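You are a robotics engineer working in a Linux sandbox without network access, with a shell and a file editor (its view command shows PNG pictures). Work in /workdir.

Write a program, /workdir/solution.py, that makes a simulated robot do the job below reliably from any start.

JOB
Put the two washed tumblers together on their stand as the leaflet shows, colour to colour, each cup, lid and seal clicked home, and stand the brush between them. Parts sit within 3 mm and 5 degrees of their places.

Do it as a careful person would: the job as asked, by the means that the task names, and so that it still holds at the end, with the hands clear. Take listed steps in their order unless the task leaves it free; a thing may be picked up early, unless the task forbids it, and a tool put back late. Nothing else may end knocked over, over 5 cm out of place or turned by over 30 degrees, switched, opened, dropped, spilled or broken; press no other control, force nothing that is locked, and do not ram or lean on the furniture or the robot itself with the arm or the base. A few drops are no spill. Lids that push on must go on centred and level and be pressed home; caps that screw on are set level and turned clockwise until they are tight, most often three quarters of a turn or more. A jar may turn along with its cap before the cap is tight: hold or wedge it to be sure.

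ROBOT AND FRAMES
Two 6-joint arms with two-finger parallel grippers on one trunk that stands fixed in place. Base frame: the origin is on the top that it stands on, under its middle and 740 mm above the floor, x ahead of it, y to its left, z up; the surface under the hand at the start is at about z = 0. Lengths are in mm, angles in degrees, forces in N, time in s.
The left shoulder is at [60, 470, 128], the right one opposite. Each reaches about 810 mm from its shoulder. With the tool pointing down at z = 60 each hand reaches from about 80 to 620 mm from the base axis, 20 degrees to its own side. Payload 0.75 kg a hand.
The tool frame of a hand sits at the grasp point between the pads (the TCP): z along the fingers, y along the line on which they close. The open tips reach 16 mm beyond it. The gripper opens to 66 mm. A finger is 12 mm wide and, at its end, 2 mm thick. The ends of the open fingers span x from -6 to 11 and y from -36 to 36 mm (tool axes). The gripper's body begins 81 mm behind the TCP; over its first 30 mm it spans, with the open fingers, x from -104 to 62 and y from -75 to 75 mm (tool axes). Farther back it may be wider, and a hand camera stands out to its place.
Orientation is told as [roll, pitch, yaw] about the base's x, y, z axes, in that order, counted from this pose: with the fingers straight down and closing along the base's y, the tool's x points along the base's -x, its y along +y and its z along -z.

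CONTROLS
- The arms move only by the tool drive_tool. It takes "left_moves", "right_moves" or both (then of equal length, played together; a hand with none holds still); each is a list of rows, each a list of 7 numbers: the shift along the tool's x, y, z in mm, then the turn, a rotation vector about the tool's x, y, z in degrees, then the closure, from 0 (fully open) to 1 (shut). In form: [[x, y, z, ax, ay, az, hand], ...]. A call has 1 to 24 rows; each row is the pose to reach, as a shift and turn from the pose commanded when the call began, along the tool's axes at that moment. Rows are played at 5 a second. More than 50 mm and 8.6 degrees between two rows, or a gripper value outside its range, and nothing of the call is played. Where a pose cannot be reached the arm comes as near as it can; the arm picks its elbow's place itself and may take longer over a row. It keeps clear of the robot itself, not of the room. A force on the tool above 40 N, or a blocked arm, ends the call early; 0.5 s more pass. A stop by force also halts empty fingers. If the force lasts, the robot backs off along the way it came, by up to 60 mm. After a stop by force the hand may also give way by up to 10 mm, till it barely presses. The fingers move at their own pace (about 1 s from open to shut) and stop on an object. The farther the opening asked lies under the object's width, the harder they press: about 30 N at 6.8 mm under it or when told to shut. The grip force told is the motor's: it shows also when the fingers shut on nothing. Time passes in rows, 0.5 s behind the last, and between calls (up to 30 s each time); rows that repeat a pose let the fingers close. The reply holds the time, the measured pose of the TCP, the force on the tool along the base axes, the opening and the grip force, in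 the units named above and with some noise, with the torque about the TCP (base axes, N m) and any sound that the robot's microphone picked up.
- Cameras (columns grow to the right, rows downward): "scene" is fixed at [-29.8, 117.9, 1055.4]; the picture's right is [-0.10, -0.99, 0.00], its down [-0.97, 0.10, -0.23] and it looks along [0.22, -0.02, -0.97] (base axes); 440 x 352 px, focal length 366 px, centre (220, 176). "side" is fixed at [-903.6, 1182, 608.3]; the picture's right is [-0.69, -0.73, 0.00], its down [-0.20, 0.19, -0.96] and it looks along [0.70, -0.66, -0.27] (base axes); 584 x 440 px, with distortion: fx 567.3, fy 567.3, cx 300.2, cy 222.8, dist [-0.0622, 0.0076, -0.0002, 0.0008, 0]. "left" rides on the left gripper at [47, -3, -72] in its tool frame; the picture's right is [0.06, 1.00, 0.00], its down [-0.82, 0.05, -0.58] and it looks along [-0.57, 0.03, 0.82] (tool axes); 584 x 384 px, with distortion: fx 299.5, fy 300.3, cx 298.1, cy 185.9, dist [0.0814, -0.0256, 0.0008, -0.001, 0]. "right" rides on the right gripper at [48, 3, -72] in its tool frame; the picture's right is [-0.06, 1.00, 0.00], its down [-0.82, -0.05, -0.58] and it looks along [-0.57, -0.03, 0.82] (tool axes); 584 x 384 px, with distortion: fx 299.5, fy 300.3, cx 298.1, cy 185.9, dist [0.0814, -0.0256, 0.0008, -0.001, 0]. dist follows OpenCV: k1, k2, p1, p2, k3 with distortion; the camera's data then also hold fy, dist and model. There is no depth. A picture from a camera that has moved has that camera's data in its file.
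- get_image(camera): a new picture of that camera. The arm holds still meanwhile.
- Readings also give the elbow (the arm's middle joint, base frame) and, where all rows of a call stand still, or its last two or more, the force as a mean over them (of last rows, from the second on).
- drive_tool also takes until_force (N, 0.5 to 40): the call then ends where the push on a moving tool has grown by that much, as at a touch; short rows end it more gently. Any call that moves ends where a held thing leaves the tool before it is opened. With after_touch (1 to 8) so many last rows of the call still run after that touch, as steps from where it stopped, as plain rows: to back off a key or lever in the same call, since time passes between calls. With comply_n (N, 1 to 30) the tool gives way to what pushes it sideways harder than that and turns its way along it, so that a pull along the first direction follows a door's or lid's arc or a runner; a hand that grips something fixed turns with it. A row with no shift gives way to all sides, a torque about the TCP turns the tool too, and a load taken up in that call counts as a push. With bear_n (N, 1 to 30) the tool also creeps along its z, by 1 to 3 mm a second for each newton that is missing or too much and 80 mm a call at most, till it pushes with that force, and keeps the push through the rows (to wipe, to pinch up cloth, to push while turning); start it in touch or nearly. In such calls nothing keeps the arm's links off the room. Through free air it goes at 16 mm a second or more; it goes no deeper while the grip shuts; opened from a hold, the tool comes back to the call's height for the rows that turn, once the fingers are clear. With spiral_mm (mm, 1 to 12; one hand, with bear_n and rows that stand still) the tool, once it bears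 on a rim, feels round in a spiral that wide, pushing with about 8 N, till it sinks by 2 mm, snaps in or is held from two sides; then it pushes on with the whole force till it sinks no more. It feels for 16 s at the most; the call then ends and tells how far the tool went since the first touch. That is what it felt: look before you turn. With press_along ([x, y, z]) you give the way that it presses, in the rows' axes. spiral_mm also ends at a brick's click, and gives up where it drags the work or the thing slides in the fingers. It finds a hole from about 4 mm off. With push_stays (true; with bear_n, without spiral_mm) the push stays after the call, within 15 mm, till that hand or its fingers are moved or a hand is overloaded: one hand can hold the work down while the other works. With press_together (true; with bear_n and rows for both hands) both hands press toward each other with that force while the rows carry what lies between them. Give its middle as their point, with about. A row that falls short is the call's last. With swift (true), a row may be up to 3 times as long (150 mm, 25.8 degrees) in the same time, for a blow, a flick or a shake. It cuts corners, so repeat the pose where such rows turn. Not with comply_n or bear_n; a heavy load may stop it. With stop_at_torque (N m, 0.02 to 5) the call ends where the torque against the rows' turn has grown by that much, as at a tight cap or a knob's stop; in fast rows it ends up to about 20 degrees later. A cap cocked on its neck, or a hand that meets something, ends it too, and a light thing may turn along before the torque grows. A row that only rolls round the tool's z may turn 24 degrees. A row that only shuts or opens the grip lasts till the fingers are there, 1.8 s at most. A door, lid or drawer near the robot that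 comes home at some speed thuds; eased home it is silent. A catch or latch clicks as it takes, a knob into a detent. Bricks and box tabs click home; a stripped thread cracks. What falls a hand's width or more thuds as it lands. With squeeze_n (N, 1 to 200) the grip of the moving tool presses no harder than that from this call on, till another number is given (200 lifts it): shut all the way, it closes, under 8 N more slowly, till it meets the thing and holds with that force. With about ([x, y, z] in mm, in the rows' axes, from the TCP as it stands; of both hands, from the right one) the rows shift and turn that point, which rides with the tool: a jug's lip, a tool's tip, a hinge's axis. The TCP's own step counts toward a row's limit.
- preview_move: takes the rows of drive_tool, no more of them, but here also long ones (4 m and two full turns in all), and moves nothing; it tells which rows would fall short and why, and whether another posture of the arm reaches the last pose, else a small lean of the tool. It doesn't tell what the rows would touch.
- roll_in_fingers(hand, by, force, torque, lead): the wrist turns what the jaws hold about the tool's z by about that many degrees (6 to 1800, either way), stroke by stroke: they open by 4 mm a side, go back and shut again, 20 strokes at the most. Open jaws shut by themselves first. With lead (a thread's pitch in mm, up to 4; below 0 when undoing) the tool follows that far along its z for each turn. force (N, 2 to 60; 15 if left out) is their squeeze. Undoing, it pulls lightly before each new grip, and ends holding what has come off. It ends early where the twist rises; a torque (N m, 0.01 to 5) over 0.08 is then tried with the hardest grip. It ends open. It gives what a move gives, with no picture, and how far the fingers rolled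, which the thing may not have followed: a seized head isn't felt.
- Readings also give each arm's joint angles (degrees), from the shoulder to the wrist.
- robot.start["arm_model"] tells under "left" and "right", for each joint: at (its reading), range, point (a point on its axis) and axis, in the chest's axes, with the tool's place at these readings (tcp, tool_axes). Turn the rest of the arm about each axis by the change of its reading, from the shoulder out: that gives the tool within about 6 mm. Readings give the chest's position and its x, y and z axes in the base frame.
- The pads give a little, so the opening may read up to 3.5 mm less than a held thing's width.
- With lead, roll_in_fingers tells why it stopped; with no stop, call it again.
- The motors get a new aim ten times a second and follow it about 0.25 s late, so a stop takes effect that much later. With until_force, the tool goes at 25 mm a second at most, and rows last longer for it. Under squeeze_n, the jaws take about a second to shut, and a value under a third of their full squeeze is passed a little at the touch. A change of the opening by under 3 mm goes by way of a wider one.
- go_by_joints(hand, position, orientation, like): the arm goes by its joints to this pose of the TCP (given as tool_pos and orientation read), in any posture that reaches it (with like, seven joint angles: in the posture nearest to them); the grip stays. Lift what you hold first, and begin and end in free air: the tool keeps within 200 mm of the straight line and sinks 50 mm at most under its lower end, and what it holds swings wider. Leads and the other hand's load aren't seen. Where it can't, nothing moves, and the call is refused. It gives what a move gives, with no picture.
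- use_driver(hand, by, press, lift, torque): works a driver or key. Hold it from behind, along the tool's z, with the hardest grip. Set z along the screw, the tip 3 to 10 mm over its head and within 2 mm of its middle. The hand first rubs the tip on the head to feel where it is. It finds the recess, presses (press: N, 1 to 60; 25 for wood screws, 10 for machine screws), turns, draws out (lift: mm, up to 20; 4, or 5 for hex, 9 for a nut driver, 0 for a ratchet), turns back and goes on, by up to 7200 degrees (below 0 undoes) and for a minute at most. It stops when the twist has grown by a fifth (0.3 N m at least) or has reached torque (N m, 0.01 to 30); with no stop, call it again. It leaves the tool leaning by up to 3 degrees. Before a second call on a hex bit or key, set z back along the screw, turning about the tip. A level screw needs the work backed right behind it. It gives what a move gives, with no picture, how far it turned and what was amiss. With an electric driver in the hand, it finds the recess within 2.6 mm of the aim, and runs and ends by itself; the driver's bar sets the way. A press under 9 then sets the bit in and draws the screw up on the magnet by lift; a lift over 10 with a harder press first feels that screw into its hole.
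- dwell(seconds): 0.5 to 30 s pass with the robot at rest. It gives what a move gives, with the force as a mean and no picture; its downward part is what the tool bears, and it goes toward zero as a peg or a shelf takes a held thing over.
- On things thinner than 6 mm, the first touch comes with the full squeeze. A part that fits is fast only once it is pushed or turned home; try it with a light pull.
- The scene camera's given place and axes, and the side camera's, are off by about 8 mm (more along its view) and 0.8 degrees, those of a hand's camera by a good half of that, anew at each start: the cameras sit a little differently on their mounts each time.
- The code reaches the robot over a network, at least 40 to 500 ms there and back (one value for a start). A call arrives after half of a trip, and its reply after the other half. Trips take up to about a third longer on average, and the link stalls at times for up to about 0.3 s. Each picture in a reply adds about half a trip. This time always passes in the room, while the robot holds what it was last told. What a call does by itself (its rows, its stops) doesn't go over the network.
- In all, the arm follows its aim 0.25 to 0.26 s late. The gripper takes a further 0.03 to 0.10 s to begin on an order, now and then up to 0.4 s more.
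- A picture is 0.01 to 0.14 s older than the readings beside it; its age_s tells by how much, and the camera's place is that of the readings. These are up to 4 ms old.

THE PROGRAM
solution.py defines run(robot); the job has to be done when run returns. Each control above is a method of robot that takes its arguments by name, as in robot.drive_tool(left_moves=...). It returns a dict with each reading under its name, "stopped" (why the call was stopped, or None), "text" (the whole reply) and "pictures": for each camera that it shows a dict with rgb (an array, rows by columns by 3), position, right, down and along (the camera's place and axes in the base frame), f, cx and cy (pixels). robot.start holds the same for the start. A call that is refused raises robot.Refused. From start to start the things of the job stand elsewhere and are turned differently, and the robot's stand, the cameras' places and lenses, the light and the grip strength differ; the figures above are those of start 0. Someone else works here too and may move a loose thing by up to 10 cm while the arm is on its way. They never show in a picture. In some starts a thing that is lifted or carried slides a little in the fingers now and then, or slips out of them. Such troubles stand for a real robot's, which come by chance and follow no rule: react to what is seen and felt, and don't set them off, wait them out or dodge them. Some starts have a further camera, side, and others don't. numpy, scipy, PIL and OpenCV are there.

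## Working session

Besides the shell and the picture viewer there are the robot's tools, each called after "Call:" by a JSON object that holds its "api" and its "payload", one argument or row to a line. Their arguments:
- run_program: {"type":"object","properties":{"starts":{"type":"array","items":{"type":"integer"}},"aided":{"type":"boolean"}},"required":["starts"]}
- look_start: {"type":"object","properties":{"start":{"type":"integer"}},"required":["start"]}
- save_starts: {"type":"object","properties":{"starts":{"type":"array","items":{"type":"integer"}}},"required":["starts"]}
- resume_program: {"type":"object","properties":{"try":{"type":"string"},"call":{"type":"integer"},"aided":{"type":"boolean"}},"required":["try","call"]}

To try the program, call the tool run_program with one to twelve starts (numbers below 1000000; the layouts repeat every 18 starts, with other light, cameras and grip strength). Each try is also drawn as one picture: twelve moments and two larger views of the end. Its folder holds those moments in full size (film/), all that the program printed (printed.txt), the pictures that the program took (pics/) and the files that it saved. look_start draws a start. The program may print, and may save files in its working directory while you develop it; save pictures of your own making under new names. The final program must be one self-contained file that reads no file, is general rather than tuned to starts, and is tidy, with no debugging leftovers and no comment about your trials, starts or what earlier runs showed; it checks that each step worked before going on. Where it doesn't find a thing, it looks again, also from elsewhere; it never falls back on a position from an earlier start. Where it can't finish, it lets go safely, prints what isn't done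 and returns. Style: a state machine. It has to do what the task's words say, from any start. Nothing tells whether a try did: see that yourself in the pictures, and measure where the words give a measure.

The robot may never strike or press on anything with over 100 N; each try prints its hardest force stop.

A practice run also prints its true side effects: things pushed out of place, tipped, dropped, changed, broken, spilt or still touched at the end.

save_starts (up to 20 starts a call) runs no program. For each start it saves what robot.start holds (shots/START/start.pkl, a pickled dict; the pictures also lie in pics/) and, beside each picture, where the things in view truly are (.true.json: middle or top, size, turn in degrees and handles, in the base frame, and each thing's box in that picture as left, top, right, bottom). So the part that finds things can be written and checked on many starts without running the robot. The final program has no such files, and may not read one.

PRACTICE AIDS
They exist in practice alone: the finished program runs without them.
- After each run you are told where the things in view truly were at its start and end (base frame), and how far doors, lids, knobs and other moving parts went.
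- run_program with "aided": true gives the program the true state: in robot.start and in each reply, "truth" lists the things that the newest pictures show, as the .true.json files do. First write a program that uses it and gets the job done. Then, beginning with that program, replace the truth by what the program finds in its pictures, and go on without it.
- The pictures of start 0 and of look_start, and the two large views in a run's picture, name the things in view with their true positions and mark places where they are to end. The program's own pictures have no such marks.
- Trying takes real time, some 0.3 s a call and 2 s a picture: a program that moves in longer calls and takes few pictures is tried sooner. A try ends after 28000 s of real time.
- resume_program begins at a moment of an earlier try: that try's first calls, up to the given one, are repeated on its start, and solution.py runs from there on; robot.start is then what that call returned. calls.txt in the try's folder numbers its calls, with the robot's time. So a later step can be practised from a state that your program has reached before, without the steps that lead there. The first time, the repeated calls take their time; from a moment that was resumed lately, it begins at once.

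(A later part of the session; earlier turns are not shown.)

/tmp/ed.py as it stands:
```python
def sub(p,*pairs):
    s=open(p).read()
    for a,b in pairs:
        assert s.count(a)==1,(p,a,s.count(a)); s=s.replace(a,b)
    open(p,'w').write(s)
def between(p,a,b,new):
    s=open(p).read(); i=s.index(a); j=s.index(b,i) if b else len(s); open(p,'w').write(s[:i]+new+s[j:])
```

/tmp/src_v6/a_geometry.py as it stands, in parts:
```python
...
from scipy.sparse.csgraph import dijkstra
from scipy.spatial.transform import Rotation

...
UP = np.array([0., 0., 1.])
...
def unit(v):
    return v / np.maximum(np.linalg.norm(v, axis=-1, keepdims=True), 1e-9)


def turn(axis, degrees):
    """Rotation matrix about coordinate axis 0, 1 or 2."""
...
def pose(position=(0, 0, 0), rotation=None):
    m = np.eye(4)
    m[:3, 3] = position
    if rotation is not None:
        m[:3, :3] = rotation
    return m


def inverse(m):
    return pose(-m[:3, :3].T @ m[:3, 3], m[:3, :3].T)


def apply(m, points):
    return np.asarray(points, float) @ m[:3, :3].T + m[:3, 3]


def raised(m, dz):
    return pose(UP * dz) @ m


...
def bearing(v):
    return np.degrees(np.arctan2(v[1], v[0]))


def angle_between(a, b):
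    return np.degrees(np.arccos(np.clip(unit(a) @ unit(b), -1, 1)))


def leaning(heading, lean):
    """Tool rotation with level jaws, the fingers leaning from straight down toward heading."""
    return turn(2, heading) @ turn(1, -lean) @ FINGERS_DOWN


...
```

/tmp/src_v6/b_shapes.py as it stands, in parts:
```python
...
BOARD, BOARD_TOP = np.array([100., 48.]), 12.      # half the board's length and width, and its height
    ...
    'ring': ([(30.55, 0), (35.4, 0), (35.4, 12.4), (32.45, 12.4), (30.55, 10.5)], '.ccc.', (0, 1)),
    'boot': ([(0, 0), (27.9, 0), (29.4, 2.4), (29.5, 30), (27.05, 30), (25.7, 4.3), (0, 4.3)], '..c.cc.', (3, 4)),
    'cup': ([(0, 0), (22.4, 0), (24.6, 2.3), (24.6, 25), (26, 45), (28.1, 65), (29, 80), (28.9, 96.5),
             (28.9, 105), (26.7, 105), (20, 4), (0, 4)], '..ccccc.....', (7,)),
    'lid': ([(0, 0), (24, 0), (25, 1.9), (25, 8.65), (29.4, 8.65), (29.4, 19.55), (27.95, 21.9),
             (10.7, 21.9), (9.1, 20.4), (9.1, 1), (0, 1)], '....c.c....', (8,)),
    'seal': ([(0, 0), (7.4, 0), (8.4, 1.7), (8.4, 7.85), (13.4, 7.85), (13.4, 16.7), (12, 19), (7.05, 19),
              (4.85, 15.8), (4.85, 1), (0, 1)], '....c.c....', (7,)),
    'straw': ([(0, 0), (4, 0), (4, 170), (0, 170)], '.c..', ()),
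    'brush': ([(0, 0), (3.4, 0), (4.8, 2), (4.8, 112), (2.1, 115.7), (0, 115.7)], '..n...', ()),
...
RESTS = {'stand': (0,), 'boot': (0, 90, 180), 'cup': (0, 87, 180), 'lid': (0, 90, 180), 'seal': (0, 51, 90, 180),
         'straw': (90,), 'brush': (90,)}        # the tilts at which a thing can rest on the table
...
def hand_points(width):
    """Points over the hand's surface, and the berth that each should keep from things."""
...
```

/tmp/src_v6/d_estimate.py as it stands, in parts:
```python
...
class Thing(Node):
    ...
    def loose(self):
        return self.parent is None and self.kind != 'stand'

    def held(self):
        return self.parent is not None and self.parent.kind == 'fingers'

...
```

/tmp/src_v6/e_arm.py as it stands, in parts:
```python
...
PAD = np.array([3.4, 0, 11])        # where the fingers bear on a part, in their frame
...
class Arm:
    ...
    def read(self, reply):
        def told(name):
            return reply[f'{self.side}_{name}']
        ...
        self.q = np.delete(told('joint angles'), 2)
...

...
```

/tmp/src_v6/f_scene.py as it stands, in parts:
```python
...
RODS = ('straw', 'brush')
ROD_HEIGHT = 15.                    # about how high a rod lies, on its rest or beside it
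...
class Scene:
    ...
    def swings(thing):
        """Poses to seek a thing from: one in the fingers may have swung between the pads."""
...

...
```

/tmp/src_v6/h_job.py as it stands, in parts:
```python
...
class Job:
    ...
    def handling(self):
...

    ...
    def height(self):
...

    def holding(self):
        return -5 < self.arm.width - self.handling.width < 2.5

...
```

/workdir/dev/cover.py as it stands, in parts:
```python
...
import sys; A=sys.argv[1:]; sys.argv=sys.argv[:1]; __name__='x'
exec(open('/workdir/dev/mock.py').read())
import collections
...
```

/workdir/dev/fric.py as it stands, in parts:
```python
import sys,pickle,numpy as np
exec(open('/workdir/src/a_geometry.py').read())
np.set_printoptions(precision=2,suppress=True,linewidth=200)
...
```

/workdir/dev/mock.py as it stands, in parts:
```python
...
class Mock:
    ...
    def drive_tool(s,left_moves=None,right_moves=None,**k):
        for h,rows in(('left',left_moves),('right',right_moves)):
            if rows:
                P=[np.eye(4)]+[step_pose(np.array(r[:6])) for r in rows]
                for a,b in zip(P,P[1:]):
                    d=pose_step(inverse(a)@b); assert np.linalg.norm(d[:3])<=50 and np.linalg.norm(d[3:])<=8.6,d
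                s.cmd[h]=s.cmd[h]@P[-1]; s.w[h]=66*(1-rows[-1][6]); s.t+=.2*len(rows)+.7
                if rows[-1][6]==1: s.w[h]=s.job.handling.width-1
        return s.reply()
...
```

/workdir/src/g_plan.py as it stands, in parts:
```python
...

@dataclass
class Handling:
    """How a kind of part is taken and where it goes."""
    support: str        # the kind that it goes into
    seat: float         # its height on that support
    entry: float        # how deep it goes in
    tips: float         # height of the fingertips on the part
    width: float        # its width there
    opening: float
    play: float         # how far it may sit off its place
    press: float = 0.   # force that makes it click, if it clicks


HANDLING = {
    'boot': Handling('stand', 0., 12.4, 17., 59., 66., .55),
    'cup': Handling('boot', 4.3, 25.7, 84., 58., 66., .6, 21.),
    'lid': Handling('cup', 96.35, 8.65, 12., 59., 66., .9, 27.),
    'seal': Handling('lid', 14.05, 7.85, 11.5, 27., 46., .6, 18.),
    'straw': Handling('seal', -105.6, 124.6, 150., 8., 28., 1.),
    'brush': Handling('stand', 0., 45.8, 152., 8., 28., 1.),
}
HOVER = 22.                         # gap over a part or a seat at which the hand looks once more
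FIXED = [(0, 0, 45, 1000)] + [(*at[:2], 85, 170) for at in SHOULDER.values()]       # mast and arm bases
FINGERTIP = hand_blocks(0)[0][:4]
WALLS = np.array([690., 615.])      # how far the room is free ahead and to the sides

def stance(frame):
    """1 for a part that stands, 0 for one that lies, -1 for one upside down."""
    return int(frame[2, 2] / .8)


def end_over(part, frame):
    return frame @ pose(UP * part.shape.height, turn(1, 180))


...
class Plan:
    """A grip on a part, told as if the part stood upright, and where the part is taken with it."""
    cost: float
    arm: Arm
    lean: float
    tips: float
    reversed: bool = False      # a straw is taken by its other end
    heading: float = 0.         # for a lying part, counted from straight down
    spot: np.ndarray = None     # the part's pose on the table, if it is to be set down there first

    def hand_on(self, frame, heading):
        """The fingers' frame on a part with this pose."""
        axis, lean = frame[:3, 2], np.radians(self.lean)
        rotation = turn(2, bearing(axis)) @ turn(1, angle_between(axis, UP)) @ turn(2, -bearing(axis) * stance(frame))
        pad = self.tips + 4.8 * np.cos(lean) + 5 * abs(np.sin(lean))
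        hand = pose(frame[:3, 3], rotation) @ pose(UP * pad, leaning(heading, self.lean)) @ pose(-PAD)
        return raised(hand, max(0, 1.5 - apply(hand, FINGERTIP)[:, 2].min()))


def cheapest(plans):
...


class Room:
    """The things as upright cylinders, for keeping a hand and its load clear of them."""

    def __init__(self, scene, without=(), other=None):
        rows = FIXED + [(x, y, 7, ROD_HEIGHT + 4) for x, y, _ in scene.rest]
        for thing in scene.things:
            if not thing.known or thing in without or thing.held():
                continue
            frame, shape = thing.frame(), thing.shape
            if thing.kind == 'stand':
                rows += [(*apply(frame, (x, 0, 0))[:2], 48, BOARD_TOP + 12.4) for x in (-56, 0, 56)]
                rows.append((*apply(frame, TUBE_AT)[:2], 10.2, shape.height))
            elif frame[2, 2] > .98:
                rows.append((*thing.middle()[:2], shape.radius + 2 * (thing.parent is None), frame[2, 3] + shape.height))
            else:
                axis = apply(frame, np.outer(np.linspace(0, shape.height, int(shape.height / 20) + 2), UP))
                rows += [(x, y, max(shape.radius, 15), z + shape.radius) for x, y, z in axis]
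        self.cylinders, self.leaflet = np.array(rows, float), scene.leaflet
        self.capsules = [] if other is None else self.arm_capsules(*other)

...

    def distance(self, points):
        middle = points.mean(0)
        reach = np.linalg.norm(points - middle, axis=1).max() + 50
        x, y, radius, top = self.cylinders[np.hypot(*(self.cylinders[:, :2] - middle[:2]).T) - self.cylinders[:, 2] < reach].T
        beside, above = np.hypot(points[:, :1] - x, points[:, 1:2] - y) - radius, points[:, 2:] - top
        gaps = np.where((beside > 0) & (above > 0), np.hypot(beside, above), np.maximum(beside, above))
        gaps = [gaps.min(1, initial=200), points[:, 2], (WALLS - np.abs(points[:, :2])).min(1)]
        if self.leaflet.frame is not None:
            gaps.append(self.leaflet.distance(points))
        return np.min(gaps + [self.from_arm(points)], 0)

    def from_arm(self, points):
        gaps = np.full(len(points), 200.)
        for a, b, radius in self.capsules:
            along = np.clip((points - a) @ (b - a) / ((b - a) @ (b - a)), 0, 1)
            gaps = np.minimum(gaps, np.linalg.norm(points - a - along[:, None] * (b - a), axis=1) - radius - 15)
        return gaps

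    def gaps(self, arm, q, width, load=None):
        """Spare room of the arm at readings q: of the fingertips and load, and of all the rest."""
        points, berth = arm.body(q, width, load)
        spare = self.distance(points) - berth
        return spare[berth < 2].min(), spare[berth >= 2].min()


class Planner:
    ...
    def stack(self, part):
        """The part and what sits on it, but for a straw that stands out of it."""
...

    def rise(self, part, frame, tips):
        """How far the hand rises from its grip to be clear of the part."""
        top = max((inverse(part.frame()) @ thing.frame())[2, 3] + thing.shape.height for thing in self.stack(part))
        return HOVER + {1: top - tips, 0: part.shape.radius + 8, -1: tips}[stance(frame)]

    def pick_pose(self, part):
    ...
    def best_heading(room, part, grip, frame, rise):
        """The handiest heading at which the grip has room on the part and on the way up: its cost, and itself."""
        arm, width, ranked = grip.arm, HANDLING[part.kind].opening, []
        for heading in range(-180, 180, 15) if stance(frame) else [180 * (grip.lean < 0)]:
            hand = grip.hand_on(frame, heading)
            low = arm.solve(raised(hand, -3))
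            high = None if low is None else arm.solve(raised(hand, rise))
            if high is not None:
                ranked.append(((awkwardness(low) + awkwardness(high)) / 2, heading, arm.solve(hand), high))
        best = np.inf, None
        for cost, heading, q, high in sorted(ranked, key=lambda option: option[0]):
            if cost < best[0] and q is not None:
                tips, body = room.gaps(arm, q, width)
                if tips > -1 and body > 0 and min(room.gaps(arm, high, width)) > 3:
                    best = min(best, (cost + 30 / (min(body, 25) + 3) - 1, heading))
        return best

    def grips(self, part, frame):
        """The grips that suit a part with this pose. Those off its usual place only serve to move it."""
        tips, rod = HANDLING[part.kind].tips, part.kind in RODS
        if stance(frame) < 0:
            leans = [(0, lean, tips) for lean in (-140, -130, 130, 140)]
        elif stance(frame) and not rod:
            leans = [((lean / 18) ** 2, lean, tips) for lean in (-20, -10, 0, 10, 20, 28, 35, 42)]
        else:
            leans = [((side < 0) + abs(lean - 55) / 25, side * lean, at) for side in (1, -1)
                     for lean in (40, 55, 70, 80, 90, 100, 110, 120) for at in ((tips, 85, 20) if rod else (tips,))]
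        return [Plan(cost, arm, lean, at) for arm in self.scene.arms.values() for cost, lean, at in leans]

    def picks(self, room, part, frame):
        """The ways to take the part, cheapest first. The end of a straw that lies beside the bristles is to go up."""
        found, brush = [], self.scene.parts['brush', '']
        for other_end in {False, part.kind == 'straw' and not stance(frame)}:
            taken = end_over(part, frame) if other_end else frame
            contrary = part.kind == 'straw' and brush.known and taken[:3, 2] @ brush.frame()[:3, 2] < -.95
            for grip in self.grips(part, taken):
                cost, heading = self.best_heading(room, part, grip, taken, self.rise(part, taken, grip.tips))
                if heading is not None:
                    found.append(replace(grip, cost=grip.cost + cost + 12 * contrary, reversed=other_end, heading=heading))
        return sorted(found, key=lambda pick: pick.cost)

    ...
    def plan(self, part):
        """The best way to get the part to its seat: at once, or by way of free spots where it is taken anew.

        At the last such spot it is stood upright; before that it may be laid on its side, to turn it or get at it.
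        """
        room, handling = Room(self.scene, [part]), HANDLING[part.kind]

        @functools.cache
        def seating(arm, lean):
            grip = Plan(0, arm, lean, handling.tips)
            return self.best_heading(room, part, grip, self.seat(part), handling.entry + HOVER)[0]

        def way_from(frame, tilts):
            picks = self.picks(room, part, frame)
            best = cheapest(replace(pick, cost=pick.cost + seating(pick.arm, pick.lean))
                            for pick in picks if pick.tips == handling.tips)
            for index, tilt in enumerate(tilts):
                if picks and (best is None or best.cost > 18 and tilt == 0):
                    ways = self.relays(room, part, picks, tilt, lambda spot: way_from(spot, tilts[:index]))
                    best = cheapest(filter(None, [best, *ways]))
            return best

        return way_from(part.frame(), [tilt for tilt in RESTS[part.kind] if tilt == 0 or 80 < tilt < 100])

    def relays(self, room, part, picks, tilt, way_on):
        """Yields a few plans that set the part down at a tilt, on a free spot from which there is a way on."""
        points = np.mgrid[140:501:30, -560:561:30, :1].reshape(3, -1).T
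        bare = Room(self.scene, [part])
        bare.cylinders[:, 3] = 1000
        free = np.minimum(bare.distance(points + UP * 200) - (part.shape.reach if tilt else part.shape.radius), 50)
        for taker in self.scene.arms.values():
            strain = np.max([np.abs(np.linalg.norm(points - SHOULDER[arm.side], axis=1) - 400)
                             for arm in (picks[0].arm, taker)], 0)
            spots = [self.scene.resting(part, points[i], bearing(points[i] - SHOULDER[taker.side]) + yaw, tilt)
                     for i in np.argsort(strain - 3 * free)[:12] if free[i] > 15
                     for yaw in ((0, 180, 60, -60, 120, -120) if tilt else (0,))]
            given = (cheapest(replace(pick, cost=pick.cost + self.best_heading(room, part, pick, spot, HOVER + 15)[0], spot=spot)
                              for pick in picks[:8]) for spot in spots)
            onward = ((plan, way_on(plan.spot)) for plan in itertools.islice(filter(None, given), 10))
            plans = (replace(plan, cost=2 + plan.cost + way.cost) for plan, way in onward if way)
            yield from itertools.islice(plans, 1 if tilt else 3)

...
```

```bash
cd /workdir && cat > /tmp/e1.py <<'E'
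exec(open('dev/ed.py').read())
sub('src/b_shapes.py',
("""'..c.cc.', (3, 4)),""","""'c.c.cc.', (3, 4)),"""),
("""'..ccccc.....', (7,)),""","""'c.ccccc.....', (7,)),"""),
("""    'lid': ([(0, 0), (24, 0), (25, 1.9), (25, 8.65), (29.4, 8.65), (29.4, 19.55), (27.95, 21.9),
             (10.7, 21.9), (9.1, 20.4), (9.1, 1), (0, 1)], '....c.c....', (8,)),
    'seal': ([(0, 0), (7.4, 0), (8.4, 1.7), (8.4, 7.85), (13.4, 7.85), (13.4, 16.7), (12, 19), (7.05, 19),
              (4.85, 15.8), (4.85, 1), (0, 1)], '....c.c....', (7,)),
""","""    'lid': ([(0, 10), (9.1, 10), (9.1, 0), (23.3, 0), (25.1, 2.2), (25.1, 8.65), (29.4, 8.65), (29.4, 19.55), (27.95, 21.9),
             (10.7, 21.9), (9.1, 20.4), (9.1, 11), (0, 11)], '..c..cc.c....', (2, 10)),
    'seal': ([(0, 9), (4.85, 9), (4.85, 0), (7.4, 0), (8.4, 1.7), (8.4, 7.85), (13.4, 7.85), (13.4, 16.7), (12, 19),
              (7.05, 19), (4.85, 15.8), (4.85, 10), (0, 10)], '..c..cc.c....', (2, 9)),
"""))
p='src/g_plan.py'
between(p,'@dataclass\nclass Handling','HOVER = 22','''@dataclass
class Handling:
    """How a kind of part is taken and where it goes."""
    support: str        # the kind that it goes into
    seat: float         # its height on that support
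    entry: float        # how deep it goes in
    tips: float         # height of the fingertips on the part when it goes in
    widths: dict        # its width there, and at other heights where it can be taken just to move it
    opening: float
    play: float         # how far it may sit off its place
    press: float = 0.   # force that makes it click, if it clicks


HANDLING = {
    'boot': Handling('stand', 0., 12.4, 17, {17: 59}, 66., .55),
    'cup': Handling('boot', 4.3, 25.7, 84, {84: 58, 50: 55, 20: 50}, 66., .6, 21.),
    'lid': Handling('cup', 96.35, 8.65, 12, {12: 59}, 66., .9, 27.),
    'seal': Handling('lid', 14.05, 7.85, 11.5, {11.5: 27}, 46., .6, 18.),
    'straw': Handling('seal', -105.6, 124.6, 150, {150: 8, 85: 8, 20: 8}, 28., 1.),
    'brush': Handling('stand', 0., 45.8, 152, {152: 8, 85: 9, 20: 9}, 28., 1.),
}
''')
between(p,'def stance(frame)','def end_over','')
sub(p,("""    heading: float = 0.         # for a lying part, counted from straight down
""","""    heading: float = 0.         # the fingers close across it
"""),
("""        rotation = turn(2, bearing(axis)) @ turn(1, angle_between(axis, UP)) @ turn(2, -bearing(axis) * stance(frame))
        pad = self.tips + 4.8 * np.cos(lean) + 5 * abs(np.sin(lean))
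        hand = pose(frame[:3, 3], rotation) @ pose(UP * pad, leaning(heading, self.lean)) @ pose(-PAD)
        return raised(hand, max(0, 1.5 - apply(hand, FINGERTIP)[:, 2].min()))
""","""        ahead = unit(np.cross(turn(2, heading)[:, 1], axis))
        pad = self.tips + 4.8 * np.cos(lean) + 5 * abs(np.sin(lean))
        hand = pose(frame[:3, 3], np.c_[ahead, np.cross(axis, ahead), axis]) @ pose(UP * pad, leaning(0, self.lean)) @ pose(-PAD)
        return raised(hand, max(0, 1.5 - apply(hand, FINGERTIP)[:, 2].min()))

    def suits(self, shape):
        \"\"\"Whether the body of the hand stays clear of the part itself.\"\"\"
        points = hand_points(0)[0]
        body = apply(self.hand_on(pose(UP * 100), 0), points[points[:, 2] < -60])
        return cylinder_gaps(body, np.array([(0, 0, 100, *UP, shape.radius, shape.height)])).min() > 2
"""),
('''class Room:
    """The things as upright cylinders, for keeping a hand and its load clear of them."""
''','''def cylinder_gaps(points, cylinders):
    """Distances of points from cylinders, each a row of foot, axis, radius and height."""
    foot, axis, (radius, height) = cylinders[:, :3], cylinders[:, 3:6], cylinders[:, 6:].T
    along = points @ axis.T - (foot * axis).sum(1)
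    beside = np.sqrt(np.abs(cdist(points, foot, 'sqeuclidean') - along ** 2)) - radius
    beyond = np.maximum(along - height, -along)
    return np.where((beside > 0) & (beyond > 0), np.hypot(beside, beyond), np.maximum(beside, beyond))


class Room:
    """The things as simple solids, for keeping a hand and its load clear of them."""
'''))
between(p,'        rows = FIXED + [','        self.capsules = []','''        posts = FIXED + [(x, y, 7, ROD_HEIGHT + 4) for x, y, _ in scene.rest]
        rows = [(x, y, -50, *UP, radius, top + 50) for x, y, radius, top in posts]
        for thing in scene.things:
            if thing.known and thing not in without and not thing.held():
                frame = thing.frame()
                rows += [(*apply(frame, piece.at), *frame[:3, 2], piece.radius + 2 * thing.loose(), piece.height)
                         for piece in thing.shape.pieces if isinstance(piece, Turned)]
        self.cylinders, self.leaflet = np.array(rows, float), scene.leaflet
        self.to_board = inverse(scene.stand.frame()) if scene.stand.known else None
''')
between(p,'    def distance(self, points):\n        middle','    def from_arm','''    def distance(self, points):
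        """How far the points are from anything but the table."""
        middle = points.mean(0, keepdims=True)
        near = cylinder_gaps(middle, self.cylinders)[0] < np.linalg.norm(points - middle, axis=1).max() + 50
        gaps = [cylinder_gaps(points, self.cylinders[near]).min(1, initial=200), (WALLS - np.abs(points[:, :2])).min(1)]
        if self.to_board is not None:
            gaps.append((np.abs(apply(self.to_board, points)) - [*BOARD, BOARD_TOP]).max(1))
        if self.leaflet.frame is not None:
            gaps.append(self.leaflet.distance(points))
        return np.min(gaps + [self.from_arm(points)], 0)

''')
sub(p,("spare = self.distance(points) - berth","spare = np.minimum(self.distance(points), points[:, 2]) - berth"),
("""        top = max((inverse(part.frame()) @ thing.frame())[2, 3] + thing.shape.height for thing in self.stack(part))
        return HOVER + {1: top - tips, 0: part.shape.radius + 8, -1: tips}[stance(frame)]
""","""        shift = frame @ inverse(part.frame())
        top = max(apply(shift @ thing.frame(), thing.shape.hull)[:, 2].max() for thing in self.stack(part))
        return HOVER + top - apply(frame, UP * tips)[2] + 8 * (frame[2, 2] < .8)
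"""),
("""        for heading in range(-180, 180, 15) if stance(frame) else [180 * (grip.lean < 0)]:
""","""        swings = np.arange(-180, 180, 15)
        level = np.abs(np.sin(np.radians(swings))) * np.hypot(*frame[:2, 2]) < .1       # neither finger is the lower
        for heading in bearing(frame[:3, 2]) + swings[level]:
"""),
("""        tips, rod = HANDLING[part.kind].tips, part.kind in RODS
        if stance(frame) < 0:
            leans = [(0, lean, tips) for lean in (-140, -130, 130, 140)]
        elif stance(frame) and not rod:
            leans = [((lean / 18) ** 2, lean, tips) for lean in (-20, -10, 0, 10, 20, 28, 35, 42)]
        else:
            leans = [((side < 0) + abs(lean - 55) / 25, side * lean, at) for side in (1, -1)
                     for lean in (40, 55, 70, 80, 90, 100, 110, 120) for at in ((tips, 85, 20) if rod else (tips,))]
        return [Plan(cost, arm, lean, at) for arm in self.scene.arms.values() for cost, lean, at in leans]
""","""        handling, tilt = HANDLING[part.kind], 90 if part.kind in RODS else angle_between(frame[:3, 2], UP)
        if tilt < 20:
            leans = [((lean / 18) ** 2, lean, handling.tips) for lean in (-20, -10, 0, 10, 20, 28, 35, 42)]
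        else:
            leans = [((side < 0) + abs(lean - 55) / 25, side * lean, at) for side in (1, -1) for at in handling.widths
                     for lean in (5, 20, 30, 40, 55, 70, 80, 90, 100, 110, 120, 130, 140, 160, 180) if abs(lean - tilt) < 54]
        grips = [Plan(cost, arm, lean, at) for arm in self.scene.arms.values() for cost, lean, at in leans]
        return [grip for grip in grips if grip.suits(part.shape)]
"""),
("part.kind == 'straw' and not stance(frame)","part.kind == 'straw' and frame[2, 2] < .8"),
("""        At the last such spot it is stood upright; before that it may be laid on its side, to turn it or get at it.
""","""        At the last such spot it is stood upright; before that it may be laid on its side, to turn it or get at it.
        If no such way shows, it is at least brought out into the open.
"""),
("""        return way_from(part.frame(), [tilt for tilt in RESTS[part.kind] if tilt == 0 or 80 < tilt < 100])
""","""        def way_out():
            picks = self.picks(room, part, part.frame())
            return cheapest(plan for tilt in RESTS[part.kind] if picks
                            for plan in self.relays(room, part, picks, tilt, lambda spot: picks[0]))

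        return way_from(part.frame(), [tilt for tilt in RESTS[part.kind] if tilt == 0 or 80 < tilt < 100]) or way_out()
"""),
("""        bare = Room(self.scene, [part])
        bare.cylinders[:, 3] = 1000
        free = np.minimum(bare.distance(points + UP * 200) - (part.shape.reach if tilt else part.shape.radius), 50)
""","""        free = np.minimum(room.distance(points + UP * 8) - (part.shape.reach if tilt % 180 else part.shape.radius), 50)
"""),
("((0, 180, 60, -60, 120, -120) if tilt else (0,))","((0, 180, 60, -60, 120, -120) if tilt % 180 else (0,))"))
sub('src/a_geometry.py',("from scipy.spatial.transform","from scipy.spatial.distance import cdist\nfrom scipy.spatial.transform"))
sub('src/h_job.py',("-5 < self.arm.width - self.handling.width < 2.5","-5 < self.arm.width - self.handling.widths[self.plan.tips] < 2.5"))
sub('dev/mock.py',("s.job.handling.width-1","s.job.handling.widths[s.job.plan.tips]-1"))
E
python /tmp/e1.py && grep -n "stance(" src/*.py; export OMP_NUM_THREADS=1; (python dev/mock.py 0 1 2 3 4 5 6 7 8 > /tmp/m1.txt 2>&1 & python dev/mock.py 9 10 11 12 13 14 15 16 17 > /tmp/m2.txt 2>&1; wait); cat /tmp/m1.txt /tmp/m2.txt | grep -v "^All parts" | cut -c1-260
```

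```text
src/b_shapes.py:104:        self.girth_doubt = 0 if isinstance(pieces[0], Flat) else 30 / self.radius
src/d_estimate.py:133:        return self.parent is other or isinstance(self.parent, Thing) and self.parent.rests_on(other)
src/f_scene.py:69:    def distance(self, points):
src/g_plan.py:89:                         for piece in thing.shape.pieces if isinstance(piece, Turned)]
src/g_plan.py:101:    def distance(self, points):
src/g_plan.py:109:            gaps.append(self.leaflet.distance(points))
src/g_plan.py:122:        spare = np.minimum(self.distance(points), points[:, 2]) - berth
src/g_plan.py:241:        free = np.minimum(room.distance(points + UP * 8) - (part.shape.reach if tilt % 180 else part.shape.radius), 50)
0 tbo:L10(5) obo:L0(3) tcu:L10(2) ocu:L10(3) tli:L0(3) [L0] oli:R20(4) [R20] tse:L0(2) ose:R20(5) tst:R55(7) ost:R55(7) br:R55(8) | sim 427s calls 241 pics 84 cpu 17
1 tbo:L0(3) obo:R10(4) tcu:L0(2) ocu:L10(2) tli:L0(2) [L0] oli:R10(3) [R10] tse:L0(2) ose:R10(3) tst:R55(6) ost:R55(7) br:R55(6) | sim 437s calls 243 pics 84 cpu 17
2 tbo:R0(3) obo:R10(5) tcu:L20(4) ocu:R28(7) tli:L10(4) [L20] oli:R0(2) [R0] tse:L20(4) ose:R0(3) tst:R55(7) ost:R70(7) br:R70(8) | sim 429s calls 240 pics 84 cpu 15
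3 tbo:R10(6) obo:R0(3) tcu:L20(4) ocu:L42(16) tli:L20(5) [L20] oli:R10(2) [R0] tse:L20(5) ose:R0(2) tst:R55(7) ost:R80(8) br:R70(7) | sim 437s calls 241 pics 84 cpu 16
4 tbo:R0(3) obo:R0(3) tcu:R10(3) ocu:L0(6)> ocu:R10(2) tli:R20(5) [R0] oli:R10(3) [R0] tse:L20(7) ose:R0(3) tst:R55(7) ost:R70(7) br:R-55(18) | sim 476s calls 257 pics 91 cpu 17
5 tbo:R0(2) obo:L0(9)> obo:R10(4) tcu:R10(3) ocu:L42(12) tli:R28(7) [R0] oli:R10(3) [R0] tse:R28(7) ose:R0(2) tst:R70(7) ost:R55(8) br:R55(7) | sim 489s calls 259 pics 91 cpu 20
6 tbo:R0(3) obo:L0(3) tcu:L20(6) ocu:L0(3) tli:L28(8) [L28] oli:R10(3) [R10] tse:L28(10) ose:R0(3) tst:R55(7) ost:R70(9) br:R55(6) | sim 446s calls 245 pics 84 cpu 16
/workdir/src/e_arm.py:20: UserWarning: Gimbal lock detected. Setting third angle to zero since it is not possible to uniquely determine all angles.
  reply = getattr(self.robot, control)(**arguments)
7 tbo:R0(4) obo:L35(15) tcu:R10(3) ocu:L35(13) tli:R10(3) [R0] oli:R10(4) [R0] tse:L20(5) ose:R-10(6) tst:R110(17) ost:R90(10) br:R55(6) | sim 461s calls 245 pics 84 cpu 14
8 tbo:R0(3) obo:R20(9) tcu:R28(6) ocu:L35(10) tli:R28(8) [R0] oli:R10(3) [R0] tse:L0(7)> tse:R10(2) ose:R0(4) tst:R55(7) ost:R55(7) br:R55(6) | sim 459s calls 254 pics 91 cpu 17
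9 tbo:R0(4) obo:R0(2) tcu:L10(4) ocu:L35(11) tli:L10(4) [L10] oli:R10(4) [R10] tse:L10(4) ose:R10(3) tst:R55(7) ost:R70(7) br:R55(7) | sim 415s calls 236 pics 84 cpu 16
/workdir/src/e_arm.py:20: UserWarning: Gimbal lock detected. Setting third angle to zero since it is not possible to uniquely determine all angles.
  reply = getattr(self.robot, control)(**arguments)
10 tbo:R-10(3) obo:R0(2) tcu:R20(4) ocu:L28(6) tli:R20(5) [R0] oli:R10(3) [R0] tse:L35(10) ose:R0(3) tst:R55(7) ost:R90(9) br:R55(6) | sim 451s calls 245 pics 84 cpu 15
11 tbo:R0(3) obo:R10(4) tcu:R35(8) ocu:L20(4) tli:R20(4) [R0] oli:R20(5) [R20] tse:L35(10) ose:R20(6) tst:R55(7) ost:R70(7) br:R55(5) | sim 432s calls 241 pics 84 cpu 15
12 tbo:R0(2) obo:L20(9) tcu:L20(4) ocu:L20(5) tli:R10(3) [R0] oli:R10(4) [R0] tse:L20(5) ose:R0(3) tst:R55(7) ost:R80(8) br:R80(12) | sim 430s calls 238 pics 84 cpu 15
13 tbo:R0(3) obo:R20(7) tcu:L10(3) ocu:L35(11) tli:L10(3) [L10] oli:R0(3) [R0] tse:L10(4) ose:R0(3) tst:R55(7) ost:R55(7) br:R55(6) | sim 437s calls 243 pics 84 cpu 15
14 tbo:R0(4) obo:L0(3) tcu:L35(8) ocu:L10(3) tli:R28(8) [R10] oli:R20(5) [R20] tse:L35(10) ose:R20(5) tst:R55(6) ost:R55(6) br:R55(5) | sim 441s calls 244 pics 84 cpu 14
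15 tbo:R0(3) obo:R0(3) tcu:R35(8) ocu:L28(6) tli:R28(7) [R0] oli:R0(3) [R0] tse:L0(7)> tse:R10(2) ose:R0(3) tst:R90(10) ost:R100(12) br:R-100(12) | sim 477s calls 260 pics 91 cpu 17
16 tbo:L10(5) obo:L-10(4) tcu:L10(3) ocu:L0(2) tli:L10(4) [L20] oli:R10(3) [R10] tse:L20(5) ose:R0(4) tst:R55(7) ost:R55(7) br:R55(6) | sim 436s calls 242 pics 84 cpu 16
17 tbo:R10(3) obo:R-20(9) tcu:L10(3) ocu:L20(4) tli:L10(3) [L10] oli:R10(4) [R20] tse:L10(3) ose:R20(6) tst:R55(7) ost:R55(7) br:R55(7) | sim 422s calls 239 pics 84 cpu 14
```

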